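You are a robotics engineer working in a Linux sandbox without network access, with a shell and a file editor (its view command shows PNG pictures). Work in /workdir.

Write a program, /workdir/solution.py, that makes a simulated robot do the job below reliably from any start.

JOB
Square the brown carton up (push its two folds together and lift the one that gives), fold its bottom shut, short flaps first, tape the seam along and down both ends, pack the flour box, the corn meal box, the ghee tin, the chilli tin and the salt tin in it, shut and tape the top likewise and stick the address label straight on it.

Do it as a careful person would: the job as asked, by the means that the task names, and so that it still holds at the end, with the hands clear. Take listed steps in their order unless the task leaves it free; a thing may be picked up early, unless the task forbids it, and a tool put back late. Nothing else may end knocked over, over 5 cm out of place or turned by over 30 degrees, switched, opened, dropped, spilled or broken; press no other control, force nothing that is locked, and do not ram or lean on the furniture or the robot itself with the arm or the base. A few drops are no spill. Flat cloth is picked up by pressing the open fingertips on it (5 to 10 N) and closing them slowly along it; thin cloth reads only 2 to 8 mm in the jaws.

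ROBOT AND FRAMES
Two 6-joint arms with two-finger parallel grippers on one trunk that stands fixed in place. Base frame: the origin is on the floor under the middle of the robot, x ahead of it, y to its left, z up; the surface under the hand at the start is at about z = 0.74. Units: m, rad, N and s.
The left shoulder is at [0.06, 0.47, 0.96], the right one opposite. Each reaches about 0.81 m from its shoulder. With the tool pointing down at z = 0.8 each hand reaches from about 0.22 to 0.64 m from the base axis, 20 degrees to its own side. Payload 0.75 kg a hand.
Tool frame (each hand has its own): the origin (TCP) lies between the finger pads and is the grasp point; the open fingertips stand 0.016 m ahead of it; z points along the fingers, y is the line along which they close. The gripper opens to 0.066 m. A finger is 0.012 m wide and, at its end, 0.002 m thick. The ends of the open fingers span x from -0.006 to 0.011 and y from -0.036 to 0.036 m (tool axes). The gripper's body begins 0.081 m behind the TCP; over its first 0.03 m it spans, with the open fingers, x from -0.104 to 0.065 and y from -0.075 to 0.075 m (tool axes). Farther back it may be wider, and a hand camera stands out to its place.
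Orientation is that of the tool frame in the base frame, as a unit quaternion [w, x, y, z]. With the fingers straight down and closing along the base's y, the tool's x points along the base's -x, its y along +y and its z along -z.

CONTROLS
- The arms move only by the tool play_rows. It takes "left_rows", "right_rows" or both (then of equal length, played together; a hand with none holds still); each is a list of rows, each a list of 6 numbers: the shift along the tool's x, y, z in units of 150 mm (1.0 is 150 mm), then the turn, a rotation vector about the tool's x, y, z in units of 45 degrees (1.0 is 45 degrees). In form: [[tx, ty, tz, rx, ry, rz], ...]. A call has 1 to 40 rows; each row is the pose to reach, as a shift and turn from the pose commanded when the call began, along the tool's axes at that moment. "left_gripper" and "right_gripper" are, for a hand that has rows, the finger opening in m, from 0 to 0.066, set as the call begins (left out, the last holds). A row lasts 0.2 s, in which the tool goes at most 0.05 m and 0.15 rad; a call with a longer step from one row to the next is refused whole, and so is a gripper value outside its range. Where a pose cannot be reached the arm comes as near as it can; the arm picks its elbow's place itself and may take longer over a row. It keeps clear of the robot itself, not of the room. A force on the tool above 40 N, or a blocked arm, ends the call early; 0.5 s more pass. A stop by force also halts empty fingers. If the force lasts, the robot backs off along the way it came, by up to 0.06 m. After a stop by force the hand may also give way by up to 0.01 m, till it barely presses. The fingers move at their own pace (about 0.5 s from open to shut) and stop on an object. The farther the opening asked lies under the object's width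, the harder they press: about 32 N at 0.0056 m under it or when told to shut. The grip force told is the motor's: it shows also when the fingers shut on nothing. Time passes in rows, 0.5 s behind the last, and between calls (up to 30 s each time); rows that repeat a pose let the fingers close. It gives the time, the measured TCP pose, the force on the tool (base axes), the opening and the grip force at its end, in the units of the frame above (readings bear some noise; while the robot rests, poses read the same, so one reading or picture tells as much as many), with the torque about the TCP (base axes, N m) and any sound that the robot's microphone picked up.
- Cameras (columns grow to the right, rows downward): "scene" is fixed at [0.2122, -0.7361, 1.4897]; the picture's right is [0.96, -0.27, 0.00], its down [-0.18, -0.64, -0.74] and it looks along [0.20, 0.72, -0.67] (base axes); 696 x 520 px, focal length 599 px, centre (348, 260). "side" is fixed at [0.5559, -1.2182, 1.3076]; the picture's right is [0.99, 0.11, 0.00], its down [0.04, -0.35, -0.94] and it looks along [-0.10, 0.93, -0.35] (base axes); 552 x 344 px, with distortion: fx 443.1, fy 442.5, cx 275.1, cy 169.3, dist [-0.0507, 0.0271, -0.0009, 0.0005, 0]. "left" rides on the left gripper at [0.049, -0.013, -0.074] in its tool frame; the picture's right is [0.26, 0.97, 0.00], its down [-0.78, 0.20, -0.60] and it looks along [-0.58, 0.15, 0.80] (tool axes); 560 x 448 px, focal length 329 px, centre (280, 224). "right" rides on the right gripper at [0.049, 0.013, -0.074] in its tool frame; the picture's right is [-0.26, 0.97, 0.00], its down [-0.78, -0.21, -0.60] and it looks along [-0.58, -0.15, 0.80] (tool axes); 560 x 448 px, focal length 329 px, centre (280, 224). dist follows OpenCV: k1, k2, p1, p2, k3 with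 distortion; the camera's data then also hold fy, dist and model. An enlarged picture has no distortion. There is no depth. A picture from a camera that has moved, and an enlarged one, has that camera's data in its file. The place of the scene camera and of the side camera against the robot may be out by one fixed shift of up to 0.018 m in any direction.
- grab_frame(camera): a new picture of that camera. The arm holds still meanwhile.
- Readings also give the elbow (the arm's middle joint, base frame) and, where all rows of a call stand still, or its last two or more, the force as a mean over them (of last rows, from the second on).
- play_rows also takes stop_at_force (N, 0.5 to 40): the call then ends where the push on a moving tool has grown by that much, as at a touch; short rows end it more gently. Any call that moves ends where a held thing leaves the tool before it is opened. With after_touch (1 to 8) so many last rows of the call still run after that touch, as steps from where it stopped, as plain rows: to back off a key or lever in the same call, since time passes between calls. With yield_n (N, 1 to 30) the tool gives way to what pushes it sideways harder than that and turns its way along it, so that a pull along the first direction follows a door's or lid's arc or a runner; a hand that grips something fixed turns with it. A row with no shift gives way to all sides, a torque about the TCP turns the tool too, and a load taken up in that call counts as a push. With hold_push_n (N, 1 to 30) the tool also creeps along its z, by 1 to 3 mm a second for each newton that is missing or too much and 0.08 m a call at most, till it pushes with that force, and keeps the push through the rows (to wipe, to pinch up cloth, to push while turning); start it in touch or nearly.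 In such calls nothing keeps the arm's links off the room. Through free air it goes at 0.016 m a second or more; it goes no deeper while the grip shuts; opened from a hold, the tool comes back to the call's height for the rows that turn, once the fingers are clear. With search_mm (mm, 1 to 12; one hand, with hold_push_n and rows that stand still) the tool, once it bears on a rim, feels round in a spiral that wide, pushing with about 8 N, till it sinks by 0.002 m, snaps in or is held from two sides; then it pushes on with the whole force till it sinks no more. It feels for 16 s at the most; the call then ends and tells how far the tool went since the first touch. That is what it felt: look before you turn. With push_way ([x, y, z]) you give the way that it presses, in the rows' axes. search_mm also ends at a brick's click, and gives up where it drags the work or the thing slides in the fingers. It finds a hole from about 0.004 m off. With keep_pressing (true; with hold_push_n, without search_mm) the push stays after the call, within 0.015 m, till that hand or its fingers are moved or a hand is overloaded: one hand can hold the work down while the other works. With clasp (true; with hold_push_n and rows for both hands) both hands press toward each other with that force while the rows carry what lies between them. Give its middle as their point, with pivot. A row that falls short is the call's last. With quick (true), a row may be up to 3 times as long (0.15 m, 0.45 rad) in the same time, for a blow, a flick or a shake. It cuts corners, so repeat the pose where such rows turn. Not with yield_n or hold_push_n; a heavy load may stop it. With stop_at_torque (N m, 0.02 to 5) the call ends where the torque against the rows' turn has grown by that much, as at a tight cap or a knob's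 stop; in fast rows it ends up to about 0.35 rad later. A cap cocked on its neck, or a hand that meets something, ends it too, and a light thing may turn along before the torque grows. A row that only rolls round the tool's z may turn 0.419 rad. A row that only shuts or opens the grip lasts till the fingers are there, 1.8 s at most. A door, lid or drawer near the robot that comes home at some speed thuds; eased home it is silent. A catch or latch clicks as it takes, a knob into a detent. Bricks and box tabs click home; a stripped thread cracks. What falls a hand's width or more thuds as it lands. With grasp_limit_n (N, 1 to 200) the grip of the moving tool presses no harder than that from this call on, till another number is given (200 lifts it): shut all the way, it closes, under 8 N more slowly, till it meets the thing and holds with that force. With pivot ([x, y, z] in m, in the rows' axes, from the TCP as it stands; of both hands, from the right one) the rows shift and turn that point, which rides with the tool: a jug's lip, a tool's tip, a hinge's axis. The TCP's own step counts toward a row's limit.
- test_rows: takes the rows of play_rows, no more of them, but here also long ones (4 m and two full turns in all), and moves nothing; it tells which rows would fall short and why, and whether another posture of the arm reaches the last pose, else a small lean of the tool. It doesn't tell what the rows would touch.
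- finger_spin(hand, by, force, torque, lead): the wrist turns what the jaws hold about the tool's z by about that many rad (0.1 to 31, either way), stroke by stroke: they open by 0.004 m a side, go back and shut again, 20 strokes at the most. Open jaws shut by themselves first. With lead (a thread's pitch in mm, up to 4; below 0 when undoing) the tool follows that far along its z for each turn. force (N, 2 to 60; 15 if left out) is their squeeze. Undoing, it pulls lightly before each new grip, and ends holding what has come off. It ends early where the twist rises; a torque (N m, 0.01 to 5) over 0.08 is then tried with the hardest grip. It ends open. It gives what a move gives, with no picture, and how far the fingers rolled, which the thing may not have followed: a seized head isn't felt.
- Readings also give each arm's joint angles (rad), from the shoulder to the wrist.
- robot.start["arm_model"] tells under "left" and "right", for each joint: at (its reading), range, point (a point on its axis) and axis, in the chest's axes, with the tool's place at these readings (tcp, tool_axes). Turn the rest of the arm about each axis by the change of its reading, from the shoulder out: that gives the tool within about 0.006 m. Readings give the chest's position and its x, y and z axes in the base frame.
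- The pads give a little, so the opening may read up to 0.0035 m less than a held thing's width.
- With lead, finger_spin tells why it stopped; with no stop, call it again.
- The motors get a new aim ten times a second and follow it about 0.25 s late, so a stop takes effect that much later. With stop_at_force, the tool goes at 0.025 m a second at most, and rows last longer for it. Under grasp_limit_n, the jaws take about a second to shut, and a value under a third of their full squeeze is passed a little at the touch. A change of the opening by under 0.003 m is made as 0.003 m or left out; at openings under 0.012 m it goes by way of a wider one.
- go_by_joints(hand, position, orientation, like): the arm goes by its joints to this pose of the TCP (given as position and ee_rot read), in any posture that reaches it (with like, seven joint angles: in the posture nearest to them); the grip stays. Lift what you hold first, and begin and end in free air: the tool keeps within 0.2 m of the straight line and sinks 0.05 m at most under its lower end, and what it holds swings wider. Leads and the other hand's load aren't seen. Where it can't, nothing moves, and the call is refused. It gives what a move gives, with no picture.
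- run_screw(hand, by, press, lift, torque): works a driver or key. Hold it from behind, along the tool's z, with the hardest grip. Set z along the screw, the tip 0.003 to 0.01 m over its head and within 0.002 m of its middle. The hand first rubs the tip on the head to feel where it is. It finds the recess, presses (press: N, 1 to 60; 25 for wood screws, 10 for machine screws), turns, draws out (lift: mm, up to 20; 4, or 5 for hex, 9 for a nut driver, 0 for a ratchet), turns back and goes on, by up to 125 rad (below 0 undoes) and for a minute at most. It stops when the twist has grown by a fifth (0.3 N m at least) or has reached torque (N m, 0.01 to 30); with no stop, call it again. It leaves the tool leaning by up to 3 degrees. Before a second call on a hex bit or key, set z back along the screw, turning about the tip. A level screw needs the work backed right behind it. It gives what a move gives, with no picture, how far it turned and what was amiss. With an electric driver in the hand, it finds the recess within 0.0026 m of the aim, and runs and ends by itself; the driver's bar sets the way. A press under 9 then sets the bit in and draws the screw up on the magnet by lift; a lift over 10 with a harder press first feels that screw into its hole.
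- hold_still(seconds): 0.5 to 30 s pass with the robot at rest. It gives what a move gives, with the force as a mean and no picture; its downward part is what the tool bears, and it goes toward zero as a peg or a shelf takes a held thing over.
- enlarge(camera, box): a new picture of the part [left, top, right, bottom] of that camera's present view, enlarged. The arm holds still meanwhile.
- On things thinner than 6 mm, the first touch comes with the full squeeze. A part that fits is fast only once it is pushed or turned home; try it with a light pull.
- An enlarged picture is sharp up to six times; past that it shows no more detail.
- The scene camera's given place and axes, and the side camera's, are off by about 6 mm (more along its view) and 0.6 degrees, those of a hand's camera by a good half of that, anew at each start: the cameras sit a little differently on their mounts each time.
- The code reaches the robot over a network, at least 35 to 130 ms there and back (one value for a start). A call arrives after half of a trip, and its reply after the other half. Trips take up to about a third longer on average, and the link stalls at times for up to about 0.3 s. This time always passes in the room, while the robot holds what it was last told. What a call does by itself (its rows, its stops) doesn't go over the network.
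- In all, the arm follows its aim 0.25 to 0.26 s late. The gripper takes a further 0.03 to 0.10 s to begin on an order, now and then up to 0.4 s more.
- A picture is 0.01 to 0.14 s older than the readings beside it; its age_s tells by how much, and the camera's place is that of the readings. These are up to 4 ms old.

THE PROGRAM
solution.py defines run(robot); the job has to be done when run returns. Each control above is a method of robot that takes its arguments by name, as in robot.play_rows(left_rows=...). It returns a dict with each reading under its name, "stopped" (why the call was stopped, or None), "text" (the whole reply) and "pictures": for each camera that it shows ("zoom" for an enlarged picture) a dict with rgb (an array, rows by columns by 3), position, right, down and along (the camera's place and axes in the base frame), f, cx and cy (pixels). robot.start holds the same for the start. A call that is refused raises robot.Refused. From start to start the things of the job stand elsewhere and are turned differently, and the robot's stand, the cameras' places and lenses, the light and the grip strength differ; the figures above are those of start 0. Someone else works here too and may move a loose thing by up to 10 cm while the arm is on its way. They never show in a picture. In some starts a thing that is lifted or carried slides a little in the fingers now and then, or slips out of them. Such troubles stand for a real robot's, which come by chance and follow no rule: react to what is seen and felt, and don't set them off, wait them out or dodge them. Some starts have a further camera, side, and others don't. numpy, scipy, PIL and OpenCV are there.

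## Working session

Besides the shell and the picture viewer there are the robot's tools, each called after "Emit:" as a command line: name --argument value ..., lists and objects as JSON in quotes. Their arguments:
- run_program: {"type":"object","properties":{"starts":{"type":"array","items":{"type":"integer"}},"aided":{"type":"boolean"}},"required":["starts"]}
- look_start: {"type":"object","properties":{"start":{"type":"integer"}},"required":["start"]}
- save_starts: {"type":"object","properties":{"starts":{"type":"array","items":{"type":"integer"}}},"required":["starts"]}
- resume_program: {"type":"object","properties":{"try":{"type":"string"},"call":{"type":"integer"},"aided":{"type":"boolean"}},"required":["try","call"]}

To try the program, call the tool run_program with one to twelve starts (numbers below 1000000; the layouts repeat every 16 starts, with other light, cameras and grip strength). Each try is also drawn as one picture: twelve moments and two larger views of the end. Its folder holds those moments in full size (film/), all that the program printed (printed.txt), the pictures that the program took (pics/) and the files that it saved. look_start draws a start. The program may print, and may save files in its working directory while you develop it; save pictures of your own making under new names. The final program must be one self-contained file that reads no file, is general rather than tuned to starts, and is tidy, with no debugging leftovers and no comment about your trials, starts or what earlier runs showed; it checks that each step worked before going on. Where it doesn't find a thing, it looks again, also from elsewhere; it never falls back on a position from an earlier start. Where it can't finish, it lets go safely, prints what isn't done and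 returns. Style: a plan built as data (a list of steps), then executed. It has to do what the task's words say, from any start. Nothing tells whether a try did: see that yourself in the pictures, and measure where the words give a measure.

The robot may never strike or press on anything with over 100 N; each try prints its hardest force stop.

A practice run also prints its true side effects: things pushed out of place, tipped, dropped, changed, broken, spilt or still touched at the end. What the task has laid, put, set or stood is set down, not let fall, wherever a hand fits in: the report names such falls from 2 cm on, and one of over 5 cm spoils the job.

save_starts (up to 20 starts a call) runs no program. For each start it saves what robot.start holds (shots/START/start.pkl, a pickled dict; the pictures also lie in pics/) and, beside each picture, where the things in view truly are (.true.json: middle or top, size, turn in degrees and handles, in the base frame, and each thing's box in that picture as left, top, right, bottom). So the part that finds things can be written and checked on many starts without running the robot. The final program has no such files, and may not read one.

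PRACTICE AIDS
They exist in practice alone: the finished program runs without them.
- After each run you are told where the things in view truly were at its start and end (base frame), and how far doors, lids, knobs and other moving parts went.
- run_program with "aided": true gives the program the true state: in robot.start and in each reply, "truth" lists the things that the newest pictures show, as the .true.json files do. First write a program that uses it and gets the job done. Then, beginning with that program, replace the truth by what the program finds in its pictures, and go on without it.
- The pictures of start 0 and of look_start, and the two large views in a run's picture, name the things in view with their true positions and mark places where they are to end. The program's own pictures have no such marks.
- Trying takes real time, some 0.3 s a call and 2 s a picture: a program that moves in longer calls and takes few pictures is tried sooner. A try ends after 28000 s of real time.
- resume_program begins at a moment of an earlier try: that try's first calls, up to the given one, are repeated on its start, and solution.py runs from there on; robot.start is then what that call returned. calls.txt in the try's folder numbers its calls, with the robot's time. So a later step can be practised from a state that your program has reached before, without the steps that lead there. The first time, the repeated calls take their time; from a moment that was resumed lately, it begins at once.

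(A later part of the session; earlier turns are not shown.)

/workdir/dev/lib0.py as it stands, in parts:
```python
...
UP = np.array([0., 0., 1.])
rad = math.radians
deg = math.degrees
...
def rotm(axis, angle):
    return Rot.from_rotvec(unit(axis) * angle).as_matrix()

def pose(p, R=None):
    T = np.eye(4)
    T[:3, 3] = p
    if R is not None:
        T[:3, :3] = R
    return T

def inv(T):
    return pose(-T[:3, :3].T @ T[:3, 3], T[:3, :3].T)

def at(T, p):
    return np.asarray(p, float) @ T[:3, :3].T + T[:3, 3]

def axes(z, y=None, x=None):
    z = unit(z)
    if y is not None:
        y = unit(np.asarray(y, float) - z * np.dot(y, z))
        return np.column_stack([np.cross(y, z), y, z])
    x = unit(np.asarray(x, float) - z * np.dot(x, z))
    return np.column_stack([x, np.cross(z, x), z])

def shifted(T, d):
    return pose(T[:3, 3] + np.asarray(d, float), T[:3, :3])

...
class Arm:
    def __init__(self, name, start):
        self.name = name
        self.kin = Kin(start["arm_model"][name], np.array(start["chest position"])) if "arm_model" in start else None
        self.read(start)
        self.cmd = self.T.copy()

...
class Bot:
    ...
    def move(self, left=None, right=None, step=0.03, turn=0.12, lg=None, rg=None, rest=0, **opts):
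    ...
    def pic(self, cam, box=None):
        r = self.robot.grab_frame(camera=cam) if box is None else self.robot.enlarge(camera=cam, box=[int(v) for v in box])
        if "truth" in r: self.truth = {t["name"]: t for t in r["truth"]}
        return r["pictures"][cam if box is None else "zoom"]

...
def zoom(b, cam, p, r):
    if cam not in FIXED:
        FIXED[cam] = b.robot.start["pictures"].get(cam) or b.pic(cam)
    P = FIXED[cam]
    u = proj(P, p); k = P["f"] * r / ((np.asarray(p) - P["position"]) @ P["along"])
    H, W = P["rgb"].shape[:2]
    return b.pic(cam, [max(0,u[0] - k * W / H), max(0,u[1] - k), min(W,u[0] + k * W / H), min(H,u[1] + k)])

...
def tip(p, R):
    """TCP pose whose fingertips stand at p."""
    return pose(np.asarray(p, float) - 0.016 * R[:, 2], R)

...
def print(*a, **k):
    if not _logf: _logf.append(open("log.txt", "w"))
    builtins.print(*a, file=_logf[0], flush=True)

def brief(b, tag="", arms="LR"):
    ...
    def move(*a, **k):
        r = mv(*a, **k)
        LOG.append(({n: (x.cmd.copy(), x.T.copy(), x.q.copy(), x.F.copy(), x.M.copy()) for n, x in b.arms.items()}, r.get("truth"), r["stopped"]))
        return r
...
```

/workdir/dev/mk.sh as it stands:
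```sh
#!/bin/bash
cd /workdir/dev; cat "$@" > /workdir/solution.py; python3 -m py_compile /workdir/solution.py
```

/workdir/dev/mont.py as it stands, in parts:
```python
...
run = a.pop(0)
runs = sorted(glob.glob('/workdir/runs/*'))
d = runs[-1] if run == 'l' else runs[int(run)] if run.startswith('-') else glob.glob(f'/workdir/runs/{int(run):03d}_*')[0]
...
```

```bash
cd /workdir; dev/lg 130; dev/mont.py l -c 3 -s 0.6 1-60
```

```text
0.040 L p=[443 293 760] e=[5 28 1] F=[-22 20 22] g=37.5 R p=[448 -84 758] e=[10 -18 1] F=[-14 -20 8] g=40.3 
    Bw=178 C [0.439, 0.182, 0.744] yaw -89.0 tilt 1 lbf=0 ltf=0 lw=2 rbf=-0 rtf=-0 rw=2
 L p=[446 293 760] e=[8 28 1] F=[-12 17 14] g=39.1 R p=[458 -58 841] e=[20 -28 -13] F=[ 0 -10 -2] g=39.7 
    Btf=-0 Bw=145 C [0.444, 0.181, 0.742] yaw -89.0 tilt 0 lbf=-0 ltf=-0 lw=35 rbf=-0 rtf=-0 rw=35
 L p=[454 305 764] e=[16 18 7] F=[2 9 15] g=40.0 R p=[455 -54 844] e=[17 -24 -11] F=[ 0 -11 -1] g=40.0 
    Btf=-0 Bw=142 C [0.445, 0.183, 0.746] yaw -90.0 tilt 2 lbf=-0 ltf=-0 lw=38 rbf=-0 rtf=-0 rw=38
a55 L p=[453 304 765] e=[15 16 7] F=[1 7 14] g=40.0 R p=[447 -29 872] e=[ 9 -12 -9] F=[-5 -8 -3] g=40.0 
    Btf=-0 Bw=126 C [0.443, 0.18, 0.746] yaw -90.0 tilt 3 lbf=-0 ltf=-0 lw=54 rbf=-0 rtf=-0 rw=54
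a70 L p=[443 290 762] e=[5 3 4] F=[-1 2 10] g=40.0 R p=[442 12 901] e=[5 -6 2] F=[-15 -18 -1] g=40.0 
    Btf=-0 Bw=103 C [0.435, 0.167, 0.746] yaw -90.0 tilt 2 lbf=-0 ltf=-0 lw=77 rbf=-0 rtf=-0 rw=77
a80 L p=[443 289 762] e=[5 2 4] F=[0 1 9] g=40.0 R p=[443 38 908] e=[5 -6 2] F=[-17 -21 -2] g=40.0 
    Btf=-0 Bw=93 C [0.434, 0.166, 0.747] yaw -90.0 tilt 2 lbf=-0 ltf=-0 lw=87 rbf=-0 rtf=-0 rw=87
a90 L p=[444 290 762] e=[6 3 5] F=[0 3 10] g=40.0 R p=[458 49 908] e=[20 -21 0] F=[-7 -15 1] g=40.0 
  NOTE right hand out of reach, approached as far as the arm can row 5 (row 5: the arm is stretched; short by 0.003 m and 0.0 rad)
    Btf=-0 Bw=88 C [0.432, 0.166, 0.747] yaw -91.0 tilt 2 lbf=-0 ltf=-0 lw=92 rbf=-0 rtf=-0 rw=92
 L p=[442 289 761] e=[4 2 4] F=[0 0 9] g=40.0 R p=[436 -84 929] e=[-2 -3 -8] F=[15 11 0] g=40.0 
    Btf=-0 Bw=144 C [0.427, 0.161, 0.742] yaw -93.0 tilt 0 fbf=0 ftf=0 lbf=0 ltf=-0 lw=36 rw=36
    Btf=-0 Bw=144 C [0.427, 0.161, 0.742] yaw -93.0 tilt 0 fbf=0 ftf=0 lbf=0 ltf=-0 lw=36 rw=36
    Btf=-0 Bw=144 C [0.427, 0.161, 0.742] yaw -93.0 tilt 0 fbf=0 ftf=0 lbf=0 ltf=-0 lw=36 rw=36
    Btf=-0 Bw=144 C [0.427, 0.161, 0.742] yaw -93.0 tilt 0 fbf=0 ftf=0 lbf=0 ltf=-0 lw=36 rw=36
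/workdir/runs/007_start8 3 (312, 1254, 3)
```

View /tmp/m.png

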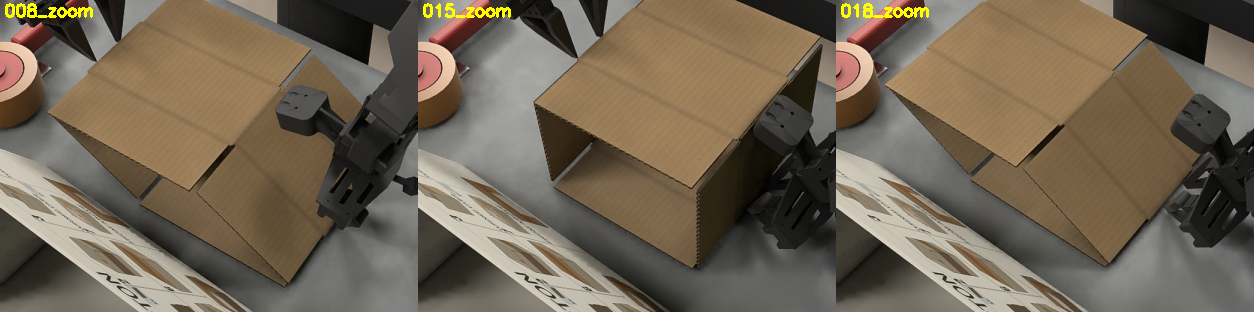

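```bash
cd /workdir/dev && cat > ut.py <<'EOF'
import json, glob, cv2, numpy as np, pickle, os
def rundir(n):
    runs = sorted(glob.glob('/workdir/runs/*'))
    return runs[n] if n < 0 else glob.glob(f'/workdir/runs/{n:03d}_*')[0]
def load(n, i, cam='*'):
    f = glob.glob(f'{rundir(n)}/pics/{i:03d}_{cam}.png')[0]
    P = {k: (np.array(v) if isinstance(v, list) else v) for k, v in json.load(open(f[:-4] + '.json')).items()}
    P['rgb'] = cv2.imread(f)[:, :, ::-1].copy()
    return P
def back(P, uv, z):
    d = P['along'] + (uv[0] - P['cx']) / P['f'] * P['right'] + (uv[1] - P['cy']) / P['f'] * P['down']
    return P['position'] + d * (z - P['position'][2]) / d[2]
def ortho(P, o, ex, ey, w, h, res):
    u, v = np.meshgrid(np.arange(-w / 2, w / 2, res), np.arange(h / 2, -h / 2, -res))
    d = np.asarray(o) + u[..., None] * np.asarray(ex) + v[..., None] * np.asarray(ey) - P['position']
    z = d @ P['along']
    return cv2.remap(P['rgb'], (P['cx'] + P['f'] * (d @ P['right']) / z).astype('f4'), (P['cy'] + P['f'] * (d @ P['down']) / z).astype('f4'), cv2.INTER_CUBIC)
def grid(im, w, h, res, step=0.01):
    im = im.copy(); o = im.copy()
    for k in range(-int(w / 2 / step), int(w / 2 / step) + 1):
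        x = int((k * step + w / 2) / res); cv2.line(o, (x, 0), (x, im.shape[0]), (0, 255, 255) if k % 5 else (255, 255, 0), 1)
        if k % 5 == 0: cv2.putText(im, f'{k*step*1000:.0f}', (x + 2, 12), 0, 0.4, (255, 255, 255), 1)
    for k in range(-int(h / 2 / step), int(h / 2 / step) + 1):
        y = int((h / 2 - k * step) / res); cv2.line(o, (0, y), (im.shape[1], y), (0, 255, 255) if k % 5 else (255, 255, 0), 1)
        if k % 5 == 0: cv2.putText(im, f'{k*step*1000:.0f}', (2, y - 2), 0, 0.4, (255, 255, 255), 1)
    return cv2.addWeighted(im, 0.75, o, 0.25, 0)
def save(im, f='/tmp/m.png'):
    cv2.imwrite(f, im[:, :, ::-1] if im.ndim == 3 else im)
EOF
python3 -c "
from ut import *
a=np.radians(7); ex=np.array([np.cos(a),np.sin(a),0]); ey=np.array([-np.sin(a),np.cos(a),0])
P=load(3,9); Q=load(3,12)
save(np.vstack([grid(ortho(X,[0.459,-0.231,z],ex,ey,0.36,0.16,0.0003),0.36,0.16,0.0003) for X,z in ((P,0.793),(Q,0.793))]))
"
```

```text
(no output)
```

View /tmp/m.png

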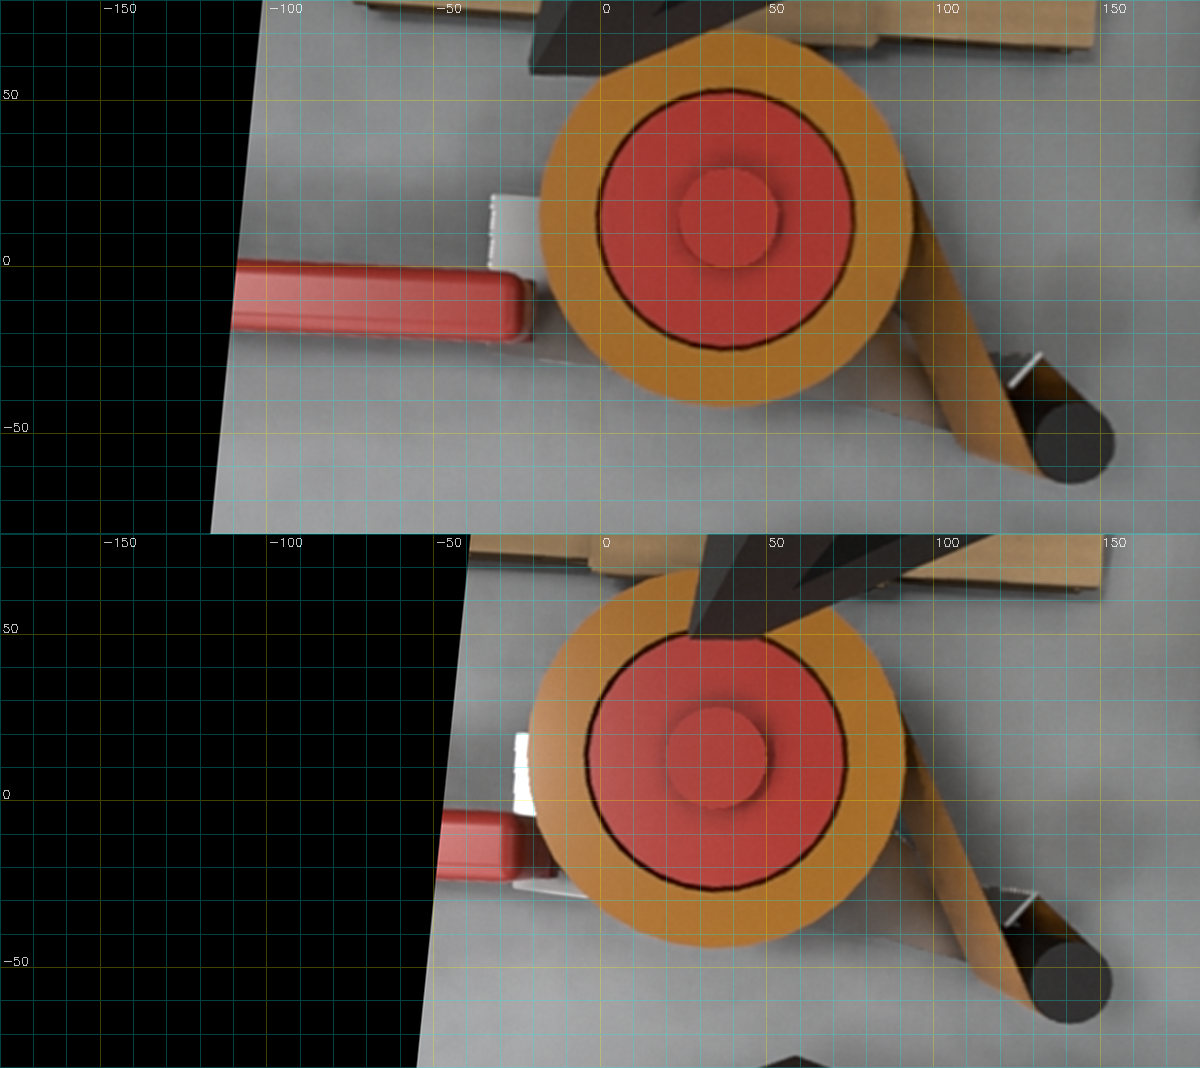

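```bash
cd /workdir/dev && cat >> lib0.py <<'EOF'

def flat(p, yaw):
    return pose(p, rotm(UP, yaw))
ROLLER = np.array([0.141, -0.050, 0.0])
def gun_at(p, phi, lead=np.array([-1., 0, 0])):
    """gun pose with the roller's middle at p, handle leaning by phi toward lead"""
    x = -math.cos(phi) * UP - math.sin(phi) * lead
    y = -math.cos(phi) * lead + math.sin(phi) * UP
    R = np.column_stack([x, y, np.cross(x, y)])
    return pose(np.asarray(p) - R @ ROLLER, R)
def gun_in_hand(b, H):
    T = {t["name"]: t for t in b.last.get("truth", [])}.get("red tape gun")
    if T is None: print("   gun unseen"); return
    G = b.R.T @ inv(H)
    d = G[:3, :3].T @ (np.array(T["centre"]) - G[:3, 3]); e = G[:3, :3].T @ (np.array(T["handles"][0]) - at(G, [-0.0937, -0.0167, 0]))
    print("   gun off: centre", np.round(d * 1000), "handle", np.round(e * 1000), "tilt", T["tilt"], "expected", round(deg(math.acos(G[2, 2]))), "foot", T["foot_top_z"][0], "gap", b.R.gap, "gf", b.R.gf, "M", b.R.M)
EOF
cat > e4.py <<'EOF'
def main(b):
    robot = b.robot
    G = flat([0.506, -0.183, 0.769], rad(-1))
    be = rad(20)
    Rt = axes([math.sin(be), 0, -math.cos(be)], y=[0, 1, 0])
    H = tip([-0.047, -0.0167, -0.026], Rt)   # tool in gun frame
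    T = G @ H
    b.move(right=shifted(T, 0.12 * UP), rg=0.05)
    b.pic("right")
    b.move(right=T @ pose([0, 0, -0.05])); b.move(right=T, step=0.01); brief(b, "at", "R")
    b.move(rg=0.0, rest=5); brief(b, "shut", "R"); b.pic("right"); gun_in_hand(b, H)
    b.move(right=shifted(T, 0.12 * UP), step=0.015); brief(b, "lift", "R"); gun_in_hand(b, H)
    zoom(b, "side", b.R.p, 0.2); zoom(b, "scene", b.R.p, 0.2)
    b.move(right=shifted(T, 0.25 * UP), step=0.02)
    RL = axes([0, -0.5, -1], x=[0, 1, 0])
    b.move(left=[tip([0.44, 0.2, 0.85], RL), tip([0.44, 0.2, 0.74], RL)], lg=0.03, step=0.02)
    W = lambda x, z, phi: gun_at([x, 0.03, z], rad(phi)) @ H
    b.move(right=W(0.53, 0.83, 10), step=0.02, turn=0.1); brief(b, "hang", "R"); b.pic("right"); gun_in_hand(b, H)
    zoom(b, "side", [0.45, 0, 0.87], 0.2); zoom(b, "scene", [0.45, 0, 0.87], 0.2)
    for z in (0.78, 0.77, 0.76, 0.75, 0.74):
        b.move(right=W(0.53, z, 10), step=0.005); brief(b, f"z{z}", "R"); gun_in_hand(b, H)
    zoom(b, "scene", [0.48, 0.03, 0.79], 0.1)
    for x in (0.50, 0.46, 0.42):
        b.move(right=W(x, z, 10), step=0.006); brief(b, f"x{x}", "R"); gun_in_hand(b, H)
    zoom(b, "scene", [0.48, 0.03, 0.79], 0.1); b.pic("right")
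    for phi in (-20, -40, -50, -60):
        b.move(right=W(x, z + 0.005, phi), step=0.01, turn=0.05); brief(b, f"phi{phi}", "R"); gun_in_hand(b, H)
    zoom(b, "side", [0.48, 0.03, 0.79], 0.15)
    b.move(right=W(x - 0.03, z + 0.05, phi), step=0.006); brief(b, f"off", "R"); gun_in_hand(b, H)
    b.move(right=W(x - 0.03, z + 0.07, 0), step=0.01); brief(b, f"off", "R"); gun_in_hand(b, H)
    zoom(b, "scene", [0.48, 0.03, 0.79], 0.12); zoom(b, "side", [0.48, 0.03, 0.79], 0.15)
EOF
./mk.sh lib0.py e4.py
```

```text
(no output)
```

Emit:
run_program --starts '[8]' --aided true

```text
start 8: the program ran to its end; ended at 49 s after 35 calls; force stops 0; side effects: kit carton left is still touched; kit gun is still touched; picture: runs/008_start8/film.png
truly, at the start (base frame, m): brown carton middle [0.438, 0.176, 0.742], turned -90.0 degrees; flour box middle [0.456, 0.448, 0.761], turned -35.0 degrees; brown carton inside top [0.394, 0.176, 0.818], turned -90.0 degrees; corn meal box middle [0.575, 0.519, 0.761], turned 24.0 degrees; ghee tin middle [0.298, 0.356, 0.761], turned -72.0 degrees; chilli tin middle [0.446, 0.635, 0.758], turned -171.0 degrees; salt tin middle [0.28, 0.47, 0.758], turned 159.0 degrees; address label middle [0.438, -0.37, 0.815], turned -64.0 degrees; brown carton back bottom flap middle [0.35, 0.026, 0.751], turned to 0.0 degrees (shut 90.0, open 0.0); brown carton right bottom flap middle [0.354, -0.004, 0.744], turned to -0.0 degrees (shut 90.0, open 0.0); brown carton front bottom flap middle [0.349, 0.176, 0.742], turned to 0.0 degrees (shut 90.0, open 0.0); brown carton back wall middle [0.439, 0.026, 0.751], turned to 178.0 degrees (shut 90.0, open 0.0); brown carton left bottom flap middle [0.353, 0.206, 0.748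], turned to 0.0 degrees (shut 90.0, open 0.0); brown carton right wall middle [0.439, -0.004, 0.744], turned to 2.0 degrees (shut 90.0, open 0.0); brown carton left wall middle [0.438, 0.206, 0.748], turned to 2.0 degrees (shut 90.0, open 0.0); brown carton back top flap middle [0.527, 0.026, 0.751], turned to 0.0 degrees (shut 90.0, open 0.0)
truly, at the end (base frame, m): brown carton middle [0.443, 0.172, 0.742], turned -90.0 degrees; flour box middle [0.456, 0.448, 0.761], turned -35.0 degrees; brown carton inside top [0.398, 0.172, 0.818], turned -90.0 degrees; corn meal box middle [0.575, 0.519, 0.761], turned 24.0 degrees; ghee tin middle [0.298, 0.356, 0.761], turned -72.0 degrees; chilli tin middle [0.446, 0.635, 0.758], turned -171.0 degrees; salt tin middle [0.28, 0.47, 0.758], turned 159.0 degrees; address label middle [0.438, -0.37, 0.815], turned -64.0 degrees; brown carton left wall middle [0.443, 0.202, 0.748], turned to 2.0 degrees (shut 90.0, open 0.0); red tape gun middle [0.311, 0.046, 0.901], turned 40.0 degrees; brown carton left top flap middle [0.528, 0.203, 0.748], turned to 0.0 degrees (shut 90.0, open 0.0); brown carton left bottom flap middle [0.358, 0.202, 0.748], turned to 0.0 degrees (shut 90.0, open 0.0); brown carton front top flap middle [0.532, 0.172, 0.742], turned to 0.0 degrees (shut 90.0, open 0.0); brown carton front bottom flap middle [0.354, 0.172, 0.742], turned to 0.0 degrees (shut 90.0, open 0.0); brown carton back wall middle [0.443, 0.022, 0.751], turned to 178.0 degrees (shut 90.0, open 0.0); brown carton back top flap middle [0.532, 0.023, 0.751], turned to 0.5 degrees (shut 90.0, open 0.0)
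truly, parts that move: brown carton back bottom flap turns from 90 (shut) to 0 (open) degrees: 0 at the start, 0 to 0 on the way, 0 at the end; brown carton right bottom flap turns from 90 (shut) to 0 (open) degrees: -0 at the start, -0 to -0 on the way, -0 at the end; brown carton front bottom flap turns from 90 (shut) to 0 (open) degrees: 0 at the start, 0 to 0 on the way, 0 at the end; brown carton back wall turns from 90 (shut) to 0 (open) degrees: 178 at the start, 178 to 178 on the way, 178 at the end; brown carton left bottom flap turns from 90 (shut) to 0 (open) degrees: 0 at the start, 0 to 0 on the way, 0 at the end; brown carton right wall turns from 90 (shut) to 0 (open) degrees: 2 at the start, 2 to 2 on the way, 2 at the end; brown carton left wall turns from 90 (shut) to 0 (open) degrees: 2 at the start, 2 to 2 on the way, 2 at the end; brown carton back top flap turns from 90 (shut) to 0 (open) degrees: 0 at the start, 0 to 0.6 on the way, 0.5 at the end
```

```bash
cd /workdir; dev/lg 150; dev/mont.py l -c 4 -s 0.6 1-90
```

```text
at R p=[448 -198 760] e=[-5 1 2] F=[-7 -6 4] g=49.9 
shut R p=[449 -197 760] e=[-4 2 2] F=[-6 -5 6] g=21.7 
   gun off: centre [ 5.  1. -2.] handle [ 5.  2. -2.] tilt 0 expected 1 foot 0.74 gap 0.0217 gf 24.8 M [-0.51  0.21 -0.09]
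lift R p=[445 -201 860] e=[-8 -2 -18] F=[-1 0 -13] g=21.7 
   gun off: centre [  8.  -2. -15.] handle [10.  2.  7.] tilt 17 expected 2 foot 0.781 gap 0.0217 gf 25.2 M [0.11 0.07 0.09]
hang R p=[527 38 1023] e=[-2 -2 -3] F=[-4 -4 0] g=21.7 
   gun off: centre [  5.  -1. -16.] handle [8. 1. 9.] tilt 105 expected 90 foot 0.806 gap 0.0217 gf 25.1 M [-0.28  0.1   0.28]
z0.78 R p=[528 39 976] e=[-1 -2 -1] F=[2 1 2] g=21.7 
   gun off: centre [  5.  -1. -16.] handle [9. 2. 8.] tilt 105 expected 90 foot 0.759 gap 0.0217 gf 25.0 M [-0.18  0.18  0.35]
z0.77 R p=[529 39 965] e=[-1 -2 -1] F=[3 2 1] g=21.7 
   gun off: centre [  6.  -2. -16.] handle [8. 2. 8.] tilt 105 expected 90 foot 0.748 gap 0.0217 gf 25.0 M [-0.14  0.17  0.37]
z0.76 R p=[530 41 964] e=[0 0 8] F=[0 -1 5] g=21.7 
   gun off: centre [  6.  -1. -16.] handle [8. 2. 8.] tilt 106 expected 91 foot 0.748 gap 0.0217 gf 25.1 M [-0.09  0.24  0.35]
z0.75 R p=[531 41 963] e=[2 0 17] F=[4 1 7] g=21.7 
   gun off: centre [  5.  -2. -15.] handle [8. 2. 8.] tilt 107 expected 92 foot 0.748 gap 0.0217 gf 25.1 M [0.04 0.27 0.38]
z0.74 R p=[534 39 962] e=[5 -2 26] F=[0 -2 11] g=21.7 
   gun off: centre [  5.  -2. -15.] handle [8. 3. 8.] tilt 108 expected 93 foot 0.748 gap 0.0217 gf 24.6 M [0.13 0.29 0.38]
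x0.5 R p=[509 38 962] e=[10 -3 26] F=[13 7 10] g=21.7 
   gun off: centre [  6.  -3. -16.] handle [9. 3. 9.] tilt 108 expected 93 foot 0.747 gap 0.0217 gf 24.8 M [ 0.52 -0.06  0.32]
x0.46 R p=[470 39 962] e=[11 -2 26] F=[11 6 10] g=21.7 
   gun off: centre [  6.  -2. -16.] handle [9. 4. 8.] tilt 109 expected 93 foot 0.747 gap 0.0217 gf 25.1 M [0.67 0.02 0.35]
x0.42 R p=[429 40 962] e=[10 -1 26] F=[10 6 9] g=21.7 
   gun off: centre [  6.  -2. -17.] handle [8. 3. 7.] tilt 109 expected 93 foot 0.747 gap 0.0217 gf 24.7 M [ 0.68 -0.04  0.36]
phi-20 R p=[516 40 912] e=[-2 -1 -3] F=[-21 -14 1] g=22.6 
   gun off: centre [  5. -11. -17.] handle [7. 4. 8.] tilt 101 expected 90 foot 0.691 gap 0.0226 gf 25.1 M [ 0.09  0.08 -0.33]
phi-40 R p=[533 42 898] e=[-37 1 26] F=[-23 -14 2] g=22.6 
  NOTE right hand out of reach, approached as far as the arm can row 3 (row 3: joint 2 at its end (1 is at the shoulder); short by 0.007 m and 0.035 r
   gun off: centre [  6. -12. -16.] handle [7. 4. 8.] tilt 99 expected 90 foot 0.683 gap 0.0226 gf 25.0 M [ 0.09  0.01 -0.32]
phi-50 R p=[533 42 898] e=[-57 1 54] F=[-9 -5 1] g=22.6 
  NOTE right hand out of reach, approached as far as the arm can row 1 (row 1: joint 2 at its end (1 is at the shoulder); short by 0.007 m and 0.035 r
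   gun off: centre [  6. -12. -16.] handle [7. 4. 8.] tilt 99 expected 90 foot 0.683 gap 0.0226 gf 25.1 M [-0.01 -0.1  -0.37]
phi-60 R p=[533 42 898] e=[-71 1 85] F=[2 4 0] g=22.6 
  NOTE right hand out of reach, approached as far as the arm can row 1 (row 1: joint 2 at its end (1 is at the shoulder); short by 0.008 m and 0.035 r
   gun off: centre [  6. -12. -15.] handle [7. 4. 8.] tilt 99 expected 90 foot 0.683 gap 0.0226 gf 24.6 M [-0.17 -0.12 -0.08]
off R p=[484 38 897] e=[-90 -3 39] F=[22 14 -12] g=22.3 
   gun off: centre [  5. -10. -15.] handle [6. 3. 7.] tilt 97 expected 89 foot 0.683 gap 0.0223 gf 24.7 M [-0.08  0.    0.37]
off R p=[277 42 950] e=[-146 1 -54] F=[ 8 13 -12] g=23.2 
   gun off: centre [  7. -11. -17.] handle [9. 7. 7.] tilt 106 expected 89 foot 0.734 gap 0.0232 gf 24.6 M [0.29 0.3  0.22]
/workdir/runs/008_start8 13 (1248, 1672, 3)
```

View /tmp/m.png

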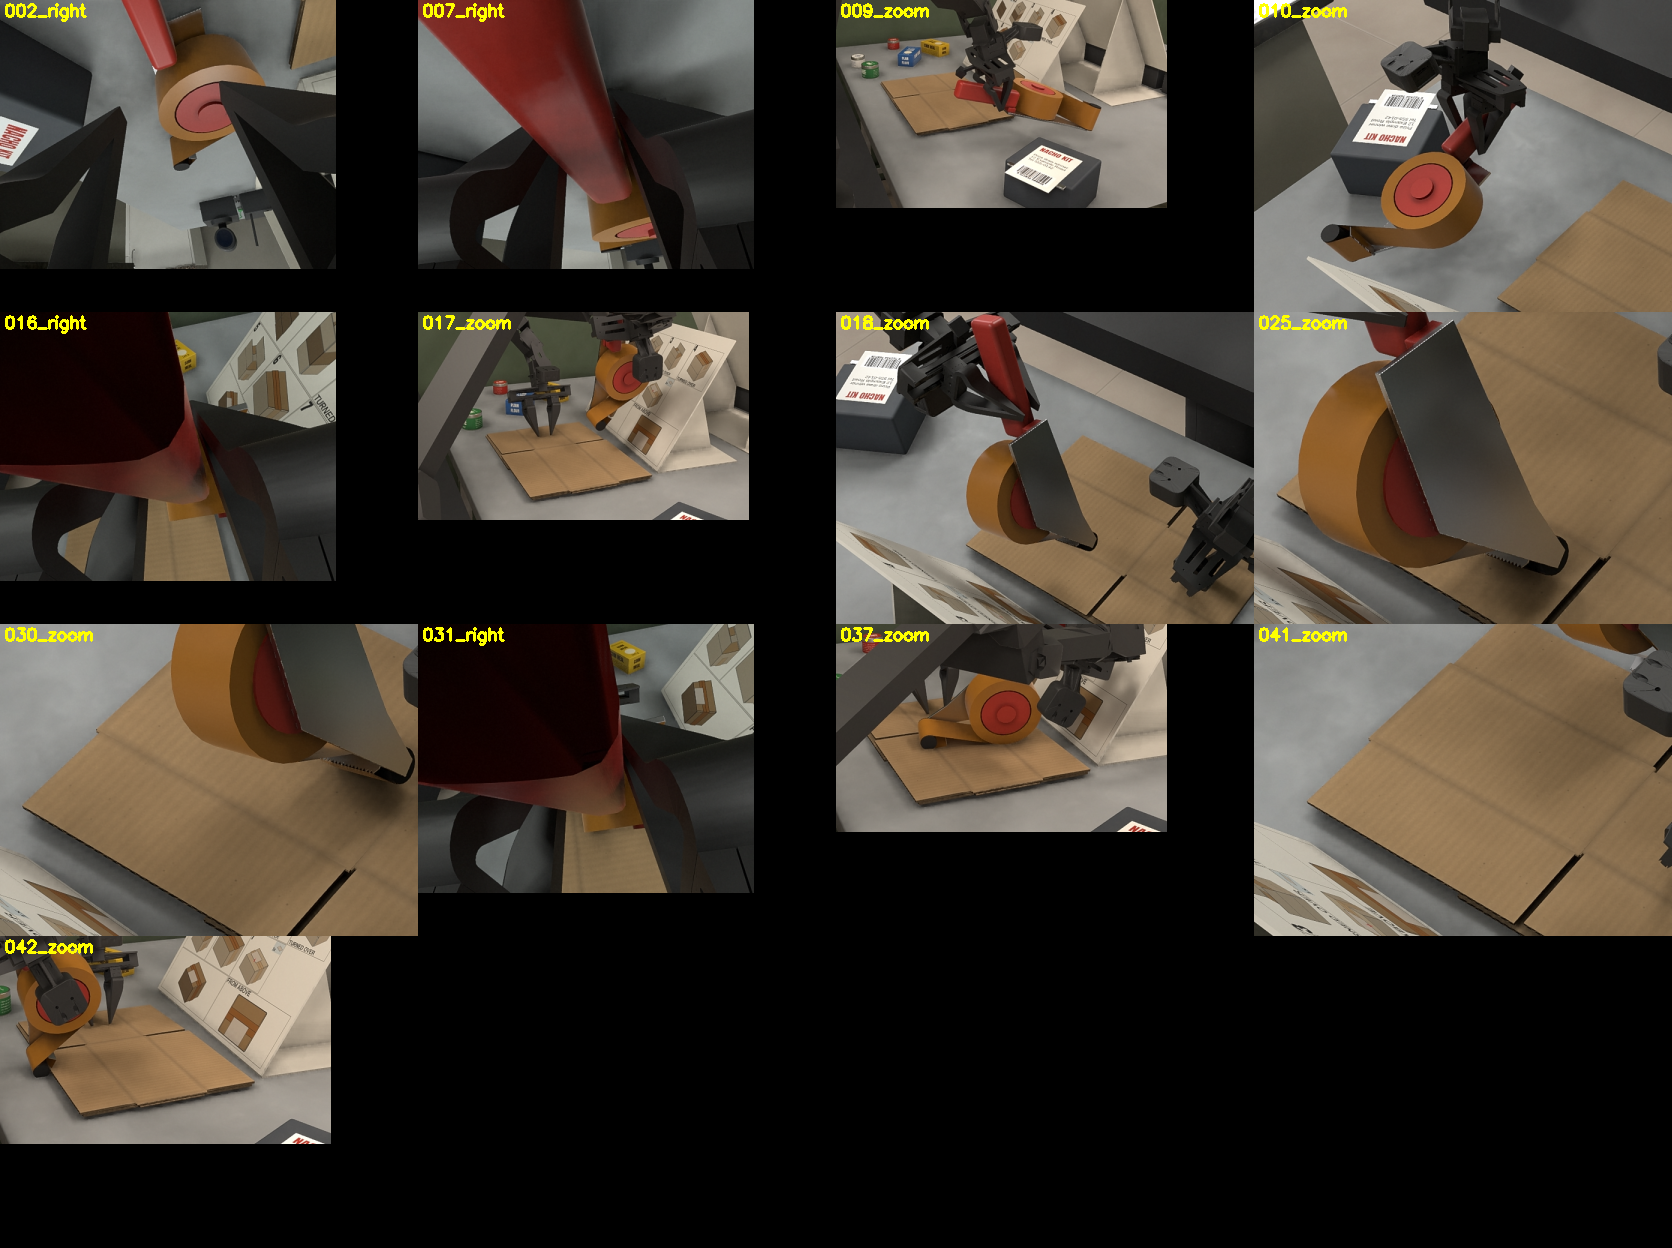

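```bash
cd /workdir/dev && cat > e4.py <<'EOF'
def main(b):
    robot = b.robot
    G = flat([0.506, -0.183, 0.769], rad(-1))
    be = rad(30)
    Rt = axes([math.sin(be), 0, -math.cos(be)], y=[0, 1, 0])
    H = tip([-0.040, -0.0167, -0.026], Rt)   # tool in gun frame
    T = G @ H
    b.move(right=shifted(T, 0.12 * UP), rg=0.05)
    b.move(right=T @ pose([0, 0, -0.05])); b.move(right=T, step=0.01); brief(b, "at", "R")
    b.move(rg=0.0, rest=5); brief(b, "shut", "R"); b.pic("right"); gun_in_hand(b, H)
    b.move(right=shifted(T, 0.12 * UP), step=0.015); brief(b, "lift", "R"); gun_in_hand(b, H)
    b.move(right=shifted(T, 0.25 * UP), step=0.02)
    be = rad(35)
    H = tip([-0.045, -0.0167, -0.026], axes([math.sin(be), 0, -math.cos(be)], y=[0, 1, 0]))
    RL = axes([0, -0.5, -1], x=[0, 1, 0])
    b.move(left=[tip([0.44, 0.2, 0.85], RL), tip([0.44, 0.2, 0.74], RL)], lg=0.03, step=0.02)
    W = lambda x, z, phi: gun_at([x, -0.03, z], rad(phi)) @ H
    b.move(right=W(0.46, 0.83, 10), step=0.02, turn=0.1); brief(b, "hang", "R");  gun_in_hand(b, H)
    for z in (0.77, 0.75, 0.74):
        b.move(right=W(0.46, z, 10), step=0.005); brief(b, f"z{z}", "R"); gun_in_hand(b, H)
    zoom(b, "scene", [0.42, -0.03, 0.79], 0.1)
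    for x in (0.44, 0.42, 0.39, 0.36):
        b.move(right=W(x, z, 10), step=0.006); brief(b, f"x{x}", "R"); gun_in_hand(b, H)
    zoom(b, "scene", [0.42, -0.03, 0.79], 0.1); zoom(b, "side", [0.42, -0.03, 0.79], 0.12)
    for phi in (-20, -35, -45, -55):
        b.move(right=W(x, z + 0.01, phi), step=0.01, turn=0.05); brief(b, f"phi{phi}", "R"); gun_in_hand(b, H)
    zoom(b, "side", [0.42, -0.03, 0.79], 0.12)
    b.move(right=W(x - 0.03, z + 0.05, phi), step=0.006); brief(b, f"off", "R"); gun_in_hand(b, H)
    zoom(b, "side", [0.42, -0.03, 0.79], 0.12)
    b.move(right=W(x - 0.03, z + 0.09, 0), step=0.01); brief(b, f"off", "R"); gun_in_hand(b, H)
    zoom(b, "scene", [0.42, -0.03, 0.79], 0.1); zoom(b, "side", [0.42, -0.03, 0.79], 0.12)
EOF
./mk.sh lib0.py e4.py
```

```text
(no output)
```

Emit:
run_program --starts '[8]' --aided true

```text
start 8: the program ran to its end; ended at 48 s after 29 calls; force stops 0; side effects: kit carton left is still touched; kit gun is still touched; picture: runs/009_start8/film.png
truly, at the start (base frame, m): brown carton middle [0.438, 0.176, 0.742], turned -90.0 degrees; flour box middle [0.456, 0.448, 0.761], turned -35.0 degrees; brown carton inside top [0.394, 0.176, 0.818], turned -90.0 degrees; corn meal box middle [0.575, 0.519, 0.761], turned 24.0 degrees; ghee tin middle [0.298, 0.356, 0.761], turned -72.0 degrees; chilli tin middle [0.446, 0.635, 0.758], turned -171.0 degrees; salt tin middle [0.28, 0.47, 0.758], turned 159.0 degrees; address label middle [0.438, -0.37, 0.815], turned -64.0 degrees; brown carton back bottom flap middle [0.35, 0.026, 0.751], turned to 0.0 degrees (shut 90.0, open 0.0); brown carton right bottom flap middle [0.354, -0.004, 0.744], turned to -0.0 degrees (shut 90.0, open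 0.0); brown carton front bottom flap middle [0.349, 0.176, 0.742], turned to 0.0 degrees (shut 90.0, open 0.0); brown carton back wall middle [0.439, 0.026, 0.751], turned to 178.0 degrees (shut 90.0, open 0.0); brown carton left bottom flap middle [0.353, 0.206, 0.748], turned to 0.0 degrees (shut 90.0, open 0.0); brown carton right wall middle [0.439, -0.004, 0.744], turned to 2.0 degrees (shut 90.0, open 0.0); brown carton left wall middle [0.438, 0.206, 0.748], turned to 2.0 degrees (shut 90.0, open 0.0); brown carton back top flap middle [0.527, 0.026, 0.751], turned to 0.0 degrees (shut 90.0, open 0.0)
truly, at the end (base frame, m): brown carton middle [0.443, 0.172, 0.742], turned -90.0 degrees; flour box middle [0.456, 0.448, 0.761], turned -35.0 degrees; brown carton inside top [0.398, 0.172, 0.818], turned -90.0 degrees; corn meal box middle [0.575, 0.519, 0.761], turned 24.0 degrees; ghee tin middle [0.298, 0.356, 0.761], turned -72.0 degrees; chilli tin middle [0.446, 0.635, 0.758], turned -171.0 degrees; salt tin middle [0.28, 0.47, 0.758], turned 159.0 degrees; address label middle [0.438, -0.37, 0.815], turned -64.0 degrees; brown carton left wall middle [0.443, 0.202, 0.748], turned to 2.0 degrees (shut 90.0, open 0.0); red tape gun middle [0.32, -0.028, 0.961], turned -11.0 degrees; brown carton left top flap middle [0.528, 0.202, 0.748], turned to 0.0 degrees (shut 90.0, open 0.0); brown carton left bottom flap middle [0.358, 0.202, 0.748], turned to 0.0 degrees (shut 90.0, open 0.0); brown carton front top flap middle [0.531, 0.172, 0.742], turned to 0.0 degrees (shut 90.0, open 0.0); brown carton front bottom flap middle [0.354, 0.172, 0.742], turned to 0.0 degrees (shut 90.0, open 0.0); brown carton back wall middle [0.442, 0.022, 0.751], turned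 to 178.0 degrees (shut 90.0, open 0.0); brown carton back top flap middle [0.531, 0.022, 0.751], turned to 0.0 degrees (shut 90.0, open 0.0)
truly, parts that move: brown carton back bottom flap turns from 90 (shut) to 0 (open) degrees: 0 at the start, 0 to 0 on the way, 0 at the end; brown carton right bottom flap turns from 90 (shut) to 0 (open) degrees: -0 at the start, -0 to -0 on the way, -0 at the end; brown carton front bottom flap turns from 90 (shut) to 0 (open) degrees: 0 at the start, 0 to 0 on the way, 0 at the end; brown carton back wall turns from 90 (shut) to 0 (open) degrees: 178 at the start, 178 to 178 on the way, 178 at the end; brown carton left bottom flap turns from 90 (shut) to 0 (open) degrees: 0 at the start, 0 to 0 on the way, 0 at the end; brown carton right wall turns from 90 (shut) to 0 (open) degrees: 2 at the start, 2 to 2 on the way, 2 at the end; brown carton left wall turns from 90 (shut) to 0 (open) degrees: 2 at the start, 2 to 2 on the way, 2 at the end; brown carton back top flap turns from 90 (shut) to 0 (open) degrees: 0 at the start, 0 to 0 on the way, 0 at the end
```

```bash
cd /workdir; dev/lg 120; dev/mont.py l -c 3 -s 0.7 8-90
```

```text
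at R p=[453 -198 760] e=[-5 1 3] F=[-7 -7 6] g=50.2 
shut R p=[455 -197 760] e=[-3 2 3] F=[-8 -8 4] g=21.7 
   gun off: centre [ 4.  1. -3.] handle [ 4.  1. -3.] tilt 0 expected 1 foot 0.74 gap 0.0217 gf 25.5 M [ 0.17 -0.02  0.2
lift R p=[450 -202 858] e=[-8 -3 -18] F=[ 1 1 -13] g=21.7 
   gun off: centre [ 6. -1. -7.] handle [5. 1. 2.] tilt 8 expected 2 foot 0.811 gap 0.0217 gf 24.4 M [0.13 0.13 0.24]
hang R p=[457 -20 1028] e=[-2 -3 0] F=[2 1 0] g=21.7 
   gun off: centre [-3. -0. -4.] handle [-3.  1. -2.] tilt 92 expected 90 foot 0.818 gap 0.0217 gf 24.9 M [-0.18  0.2   
z0.77 R p=[458 -19 970] e=[-1 -2 2] F=[3 2 2] g=21.7 
   gun off: centre [-3. -0. -4.] handle [-3.  1. -2.] tilt 92 expected 90 foot 0.76 gap 0.0217 gf 25.1 M [-0.14  0.31  0
z0.75 R p=[460 -17 960] e=[1 0 13] F=[1 1 7] g=21.7 
   gun off: centre [-3.  0. -4.] handle [-3.  1. -3.] tilt 92 expected 92 foot 0.75 gap 0.0217 gf 25.2 M [-0.05  0.3   0
z0.74 R p=[460 -13 960] e=[1 4 22] F=[0 0 12] g=21.7 
   gun off: centre [-3. -0. -1.] handle [-3.  3. -4.] tilt 91 expected 93 foot 0.751 gap 0.0217 gf 25.4 M [-0.02  0.2   
x0.44 R p=[447 -17 959] e=[8 0 21] F=[10 6 11] g=21.7 
   gun off: centre [-3. -1. -1.] handle [-4.  3. -5.] tilt 90 expected 93 foot 0.751 gap 0.0217 gf 25.4 M [0.11 0.01 0.3
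x0.42 R p=[428 -18 959] e=[9 0 21] F=[10 6 12] g=21.7 
   gun off: centre [-3. -1. -1.] handle [-4.  2. -5.] tilt 90 expected 93 foot 0.751 gap 0.0217 gf 24.3 M [-0.02 -0.01  
x0.39 R p=[399 -16 959] e=[10 1 21] F=[9 5 11] g=21.7 
   gun off: centre [-3. -0. -1.] handle [-4.  3. -6.] tilt 90 expected 92 foot 0.751 gap 0.0217 gf 24.9 M [0.16 0.01 0.3
x0.36 R p=[367 -16 959] e=[8 2 21] F=[9 6 11] g=21.7 
   gun off: centre [-4. -1. -1.] handle [-4.  3. -5.] tilt 90 expected 93 foot 0.751 gap 0.0217 gf 24.8 M [0.   0.03 0.4
phi-20 R p=[455 -19 918] e=[-3 -2 -4] F=[-15 -10 -2] g=22.3 
   gun off: centre [-2. -6. -4.] handle [-4.  5. -2.] tilt 90 expected 90 foot 0.701 gap 0.0223 gf 24.7 M [ 0.04 -0.2  -
phi-35 R p=[497 -18 888] e=[-3 0 -2] F=[-23 -12 1] g=22.0 
   gun off: centre [-2. -6. -3.] handle [-4.  4. -2.] tilt 91 expected 90 foot 0.684 gap 0.022 gf 25.0 M [-0.19 -0.29 -0
phi-45 R p=[511 -16 884] e=[-11 2 19] F=[-21 -12 6] g=21.7 
  NOTE right hand out of reach, approached as far as the arm can row 3 (row 3: joint 2 at its end (1 is at the shoulder)
   gun off: centre [-2. -6. -1.] handle [-4.  3. -3.] tilt 90 expected 91 foot 0.689 gap 0.0217 gf 25.3 M [-0.09  0.05 -
phi-55 R p=[511 -16 884] e=[-28 1 49] F=[-1 0 5] g=21.7 
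  NOTE right hand out of reach, approached as far as the arm can row 1 (row 1: joint 2 at its end (1 is at the shoulder)
   gun off: centre [-2. -7. -1.] handle [-4.  4. -3.] tilt 90 expected 91 foot 0.689 gap 0.0217 gf 25.1 M [-0.14  0.11 -
off R p=[471 -20 885] e=[-38 -3 11] F=[26 14 -11] g=21.7 
   gun off: centre [-4. -3. -2.] handle [-5.  2. -4.] tilt 89 expected 90 foot 0.687 gap 0.0217 gf 25.2 M [0.18 0.1  0.2
off R p=[295 -18 1006] e=[-68 0 -19] F=[10 11 -7] g=21.7 
   gun off: centre [-5. -2. -3.] handle [-6.  3. -4.] tilt 89 expected 89 foot 0.799 gap 0.0217 gf 24.7 M [0.05 0.37 0.1
/workdir/runs/009_start8 7 (1092, 1461, 3)
```

View /tmp/m.png

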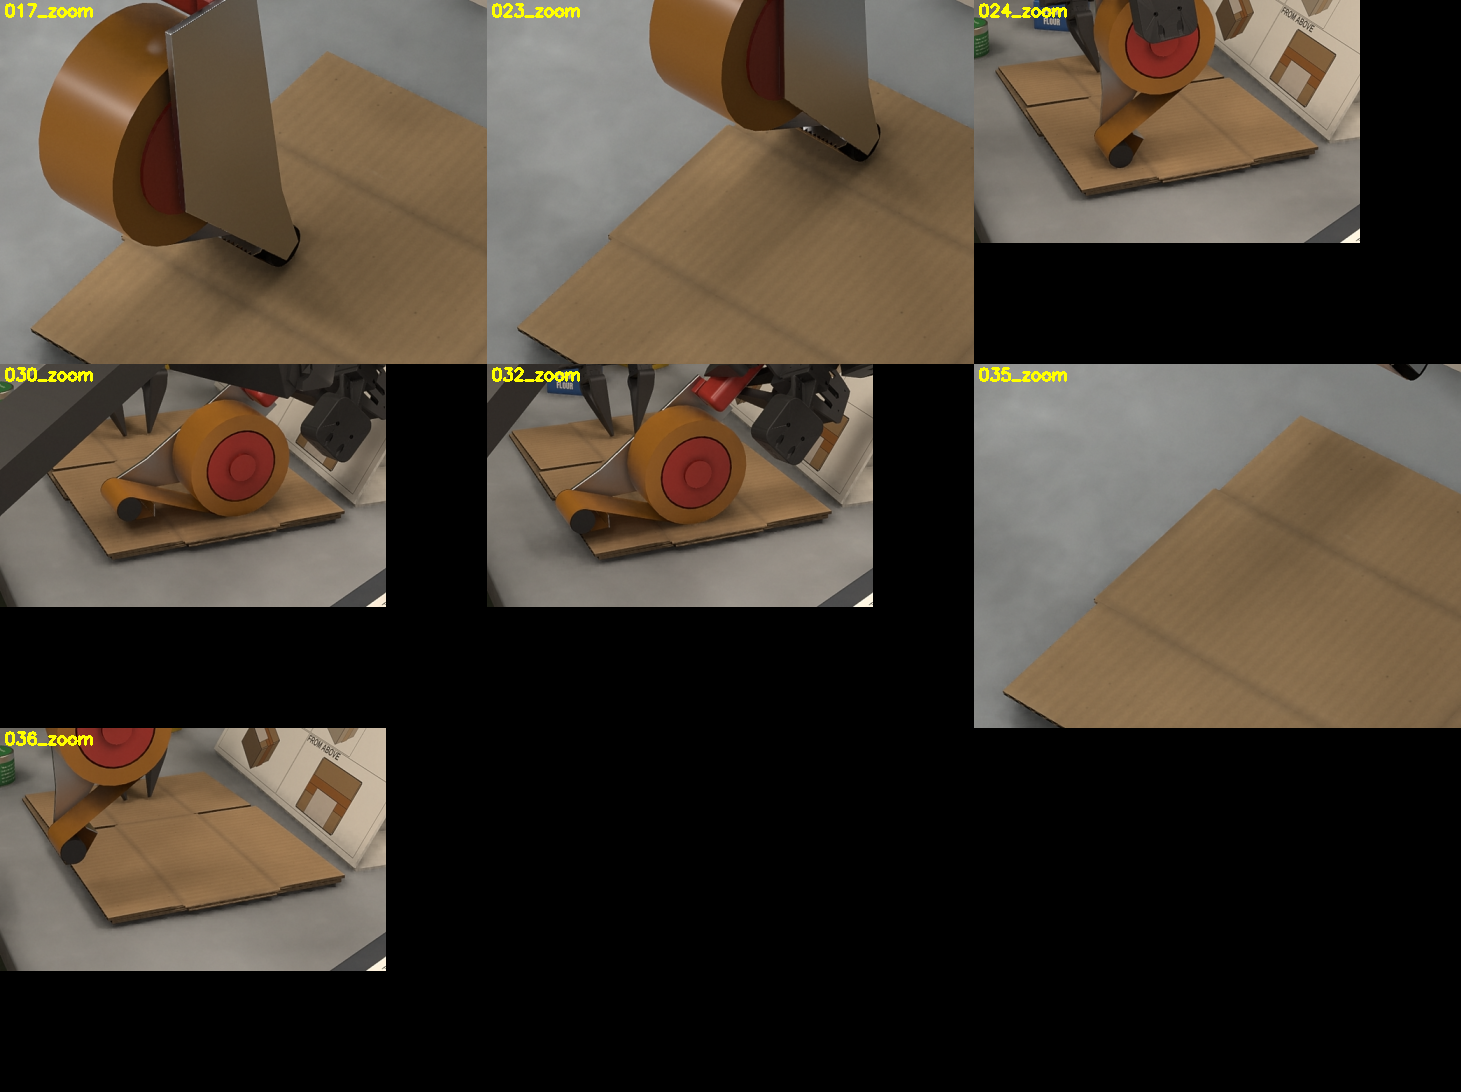

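```bash
cd /workdir/dev && python3 -c "
from ut import *
ims=[]
for i in range(16):
    s=pickle.load(open(f'../shots/{i}/start.pkl','rb'))
    P=s['pictures']['scene']
    im=ortho(P,[0.5,0.05,0.745],[0,-1,0],[1,0,0],1.2,0.8,0.003)
    o=im.copy()
    for y in np.arange(-0.5,0.7,0.1):
        x=int((0.65-y)/0.003); cv2.line(o,(x,0),(x,300),(255,0,0) if abs(y)<1e-6 else (0,255,255),1)
    for x in np.arange(0.2,0.9,0.1):
        y=int((0.9-x)/0.003); cv2.line(o,(0,y),(400,y),(255,0,0) if abs(x-0.4)<1e-6 else (0,255,255),1)
    im=cv2.addWeighted(im,0.7,o,0.3,0)
    cv2.putText(im,str(i),(5,25),0,0.8,(255,255,0),2)
    ims.append(im)
save(np.vstack([np.hstack(ims[k:k+4]) for k in range(0,16,4)]))
"
```

```text
(no output)
```

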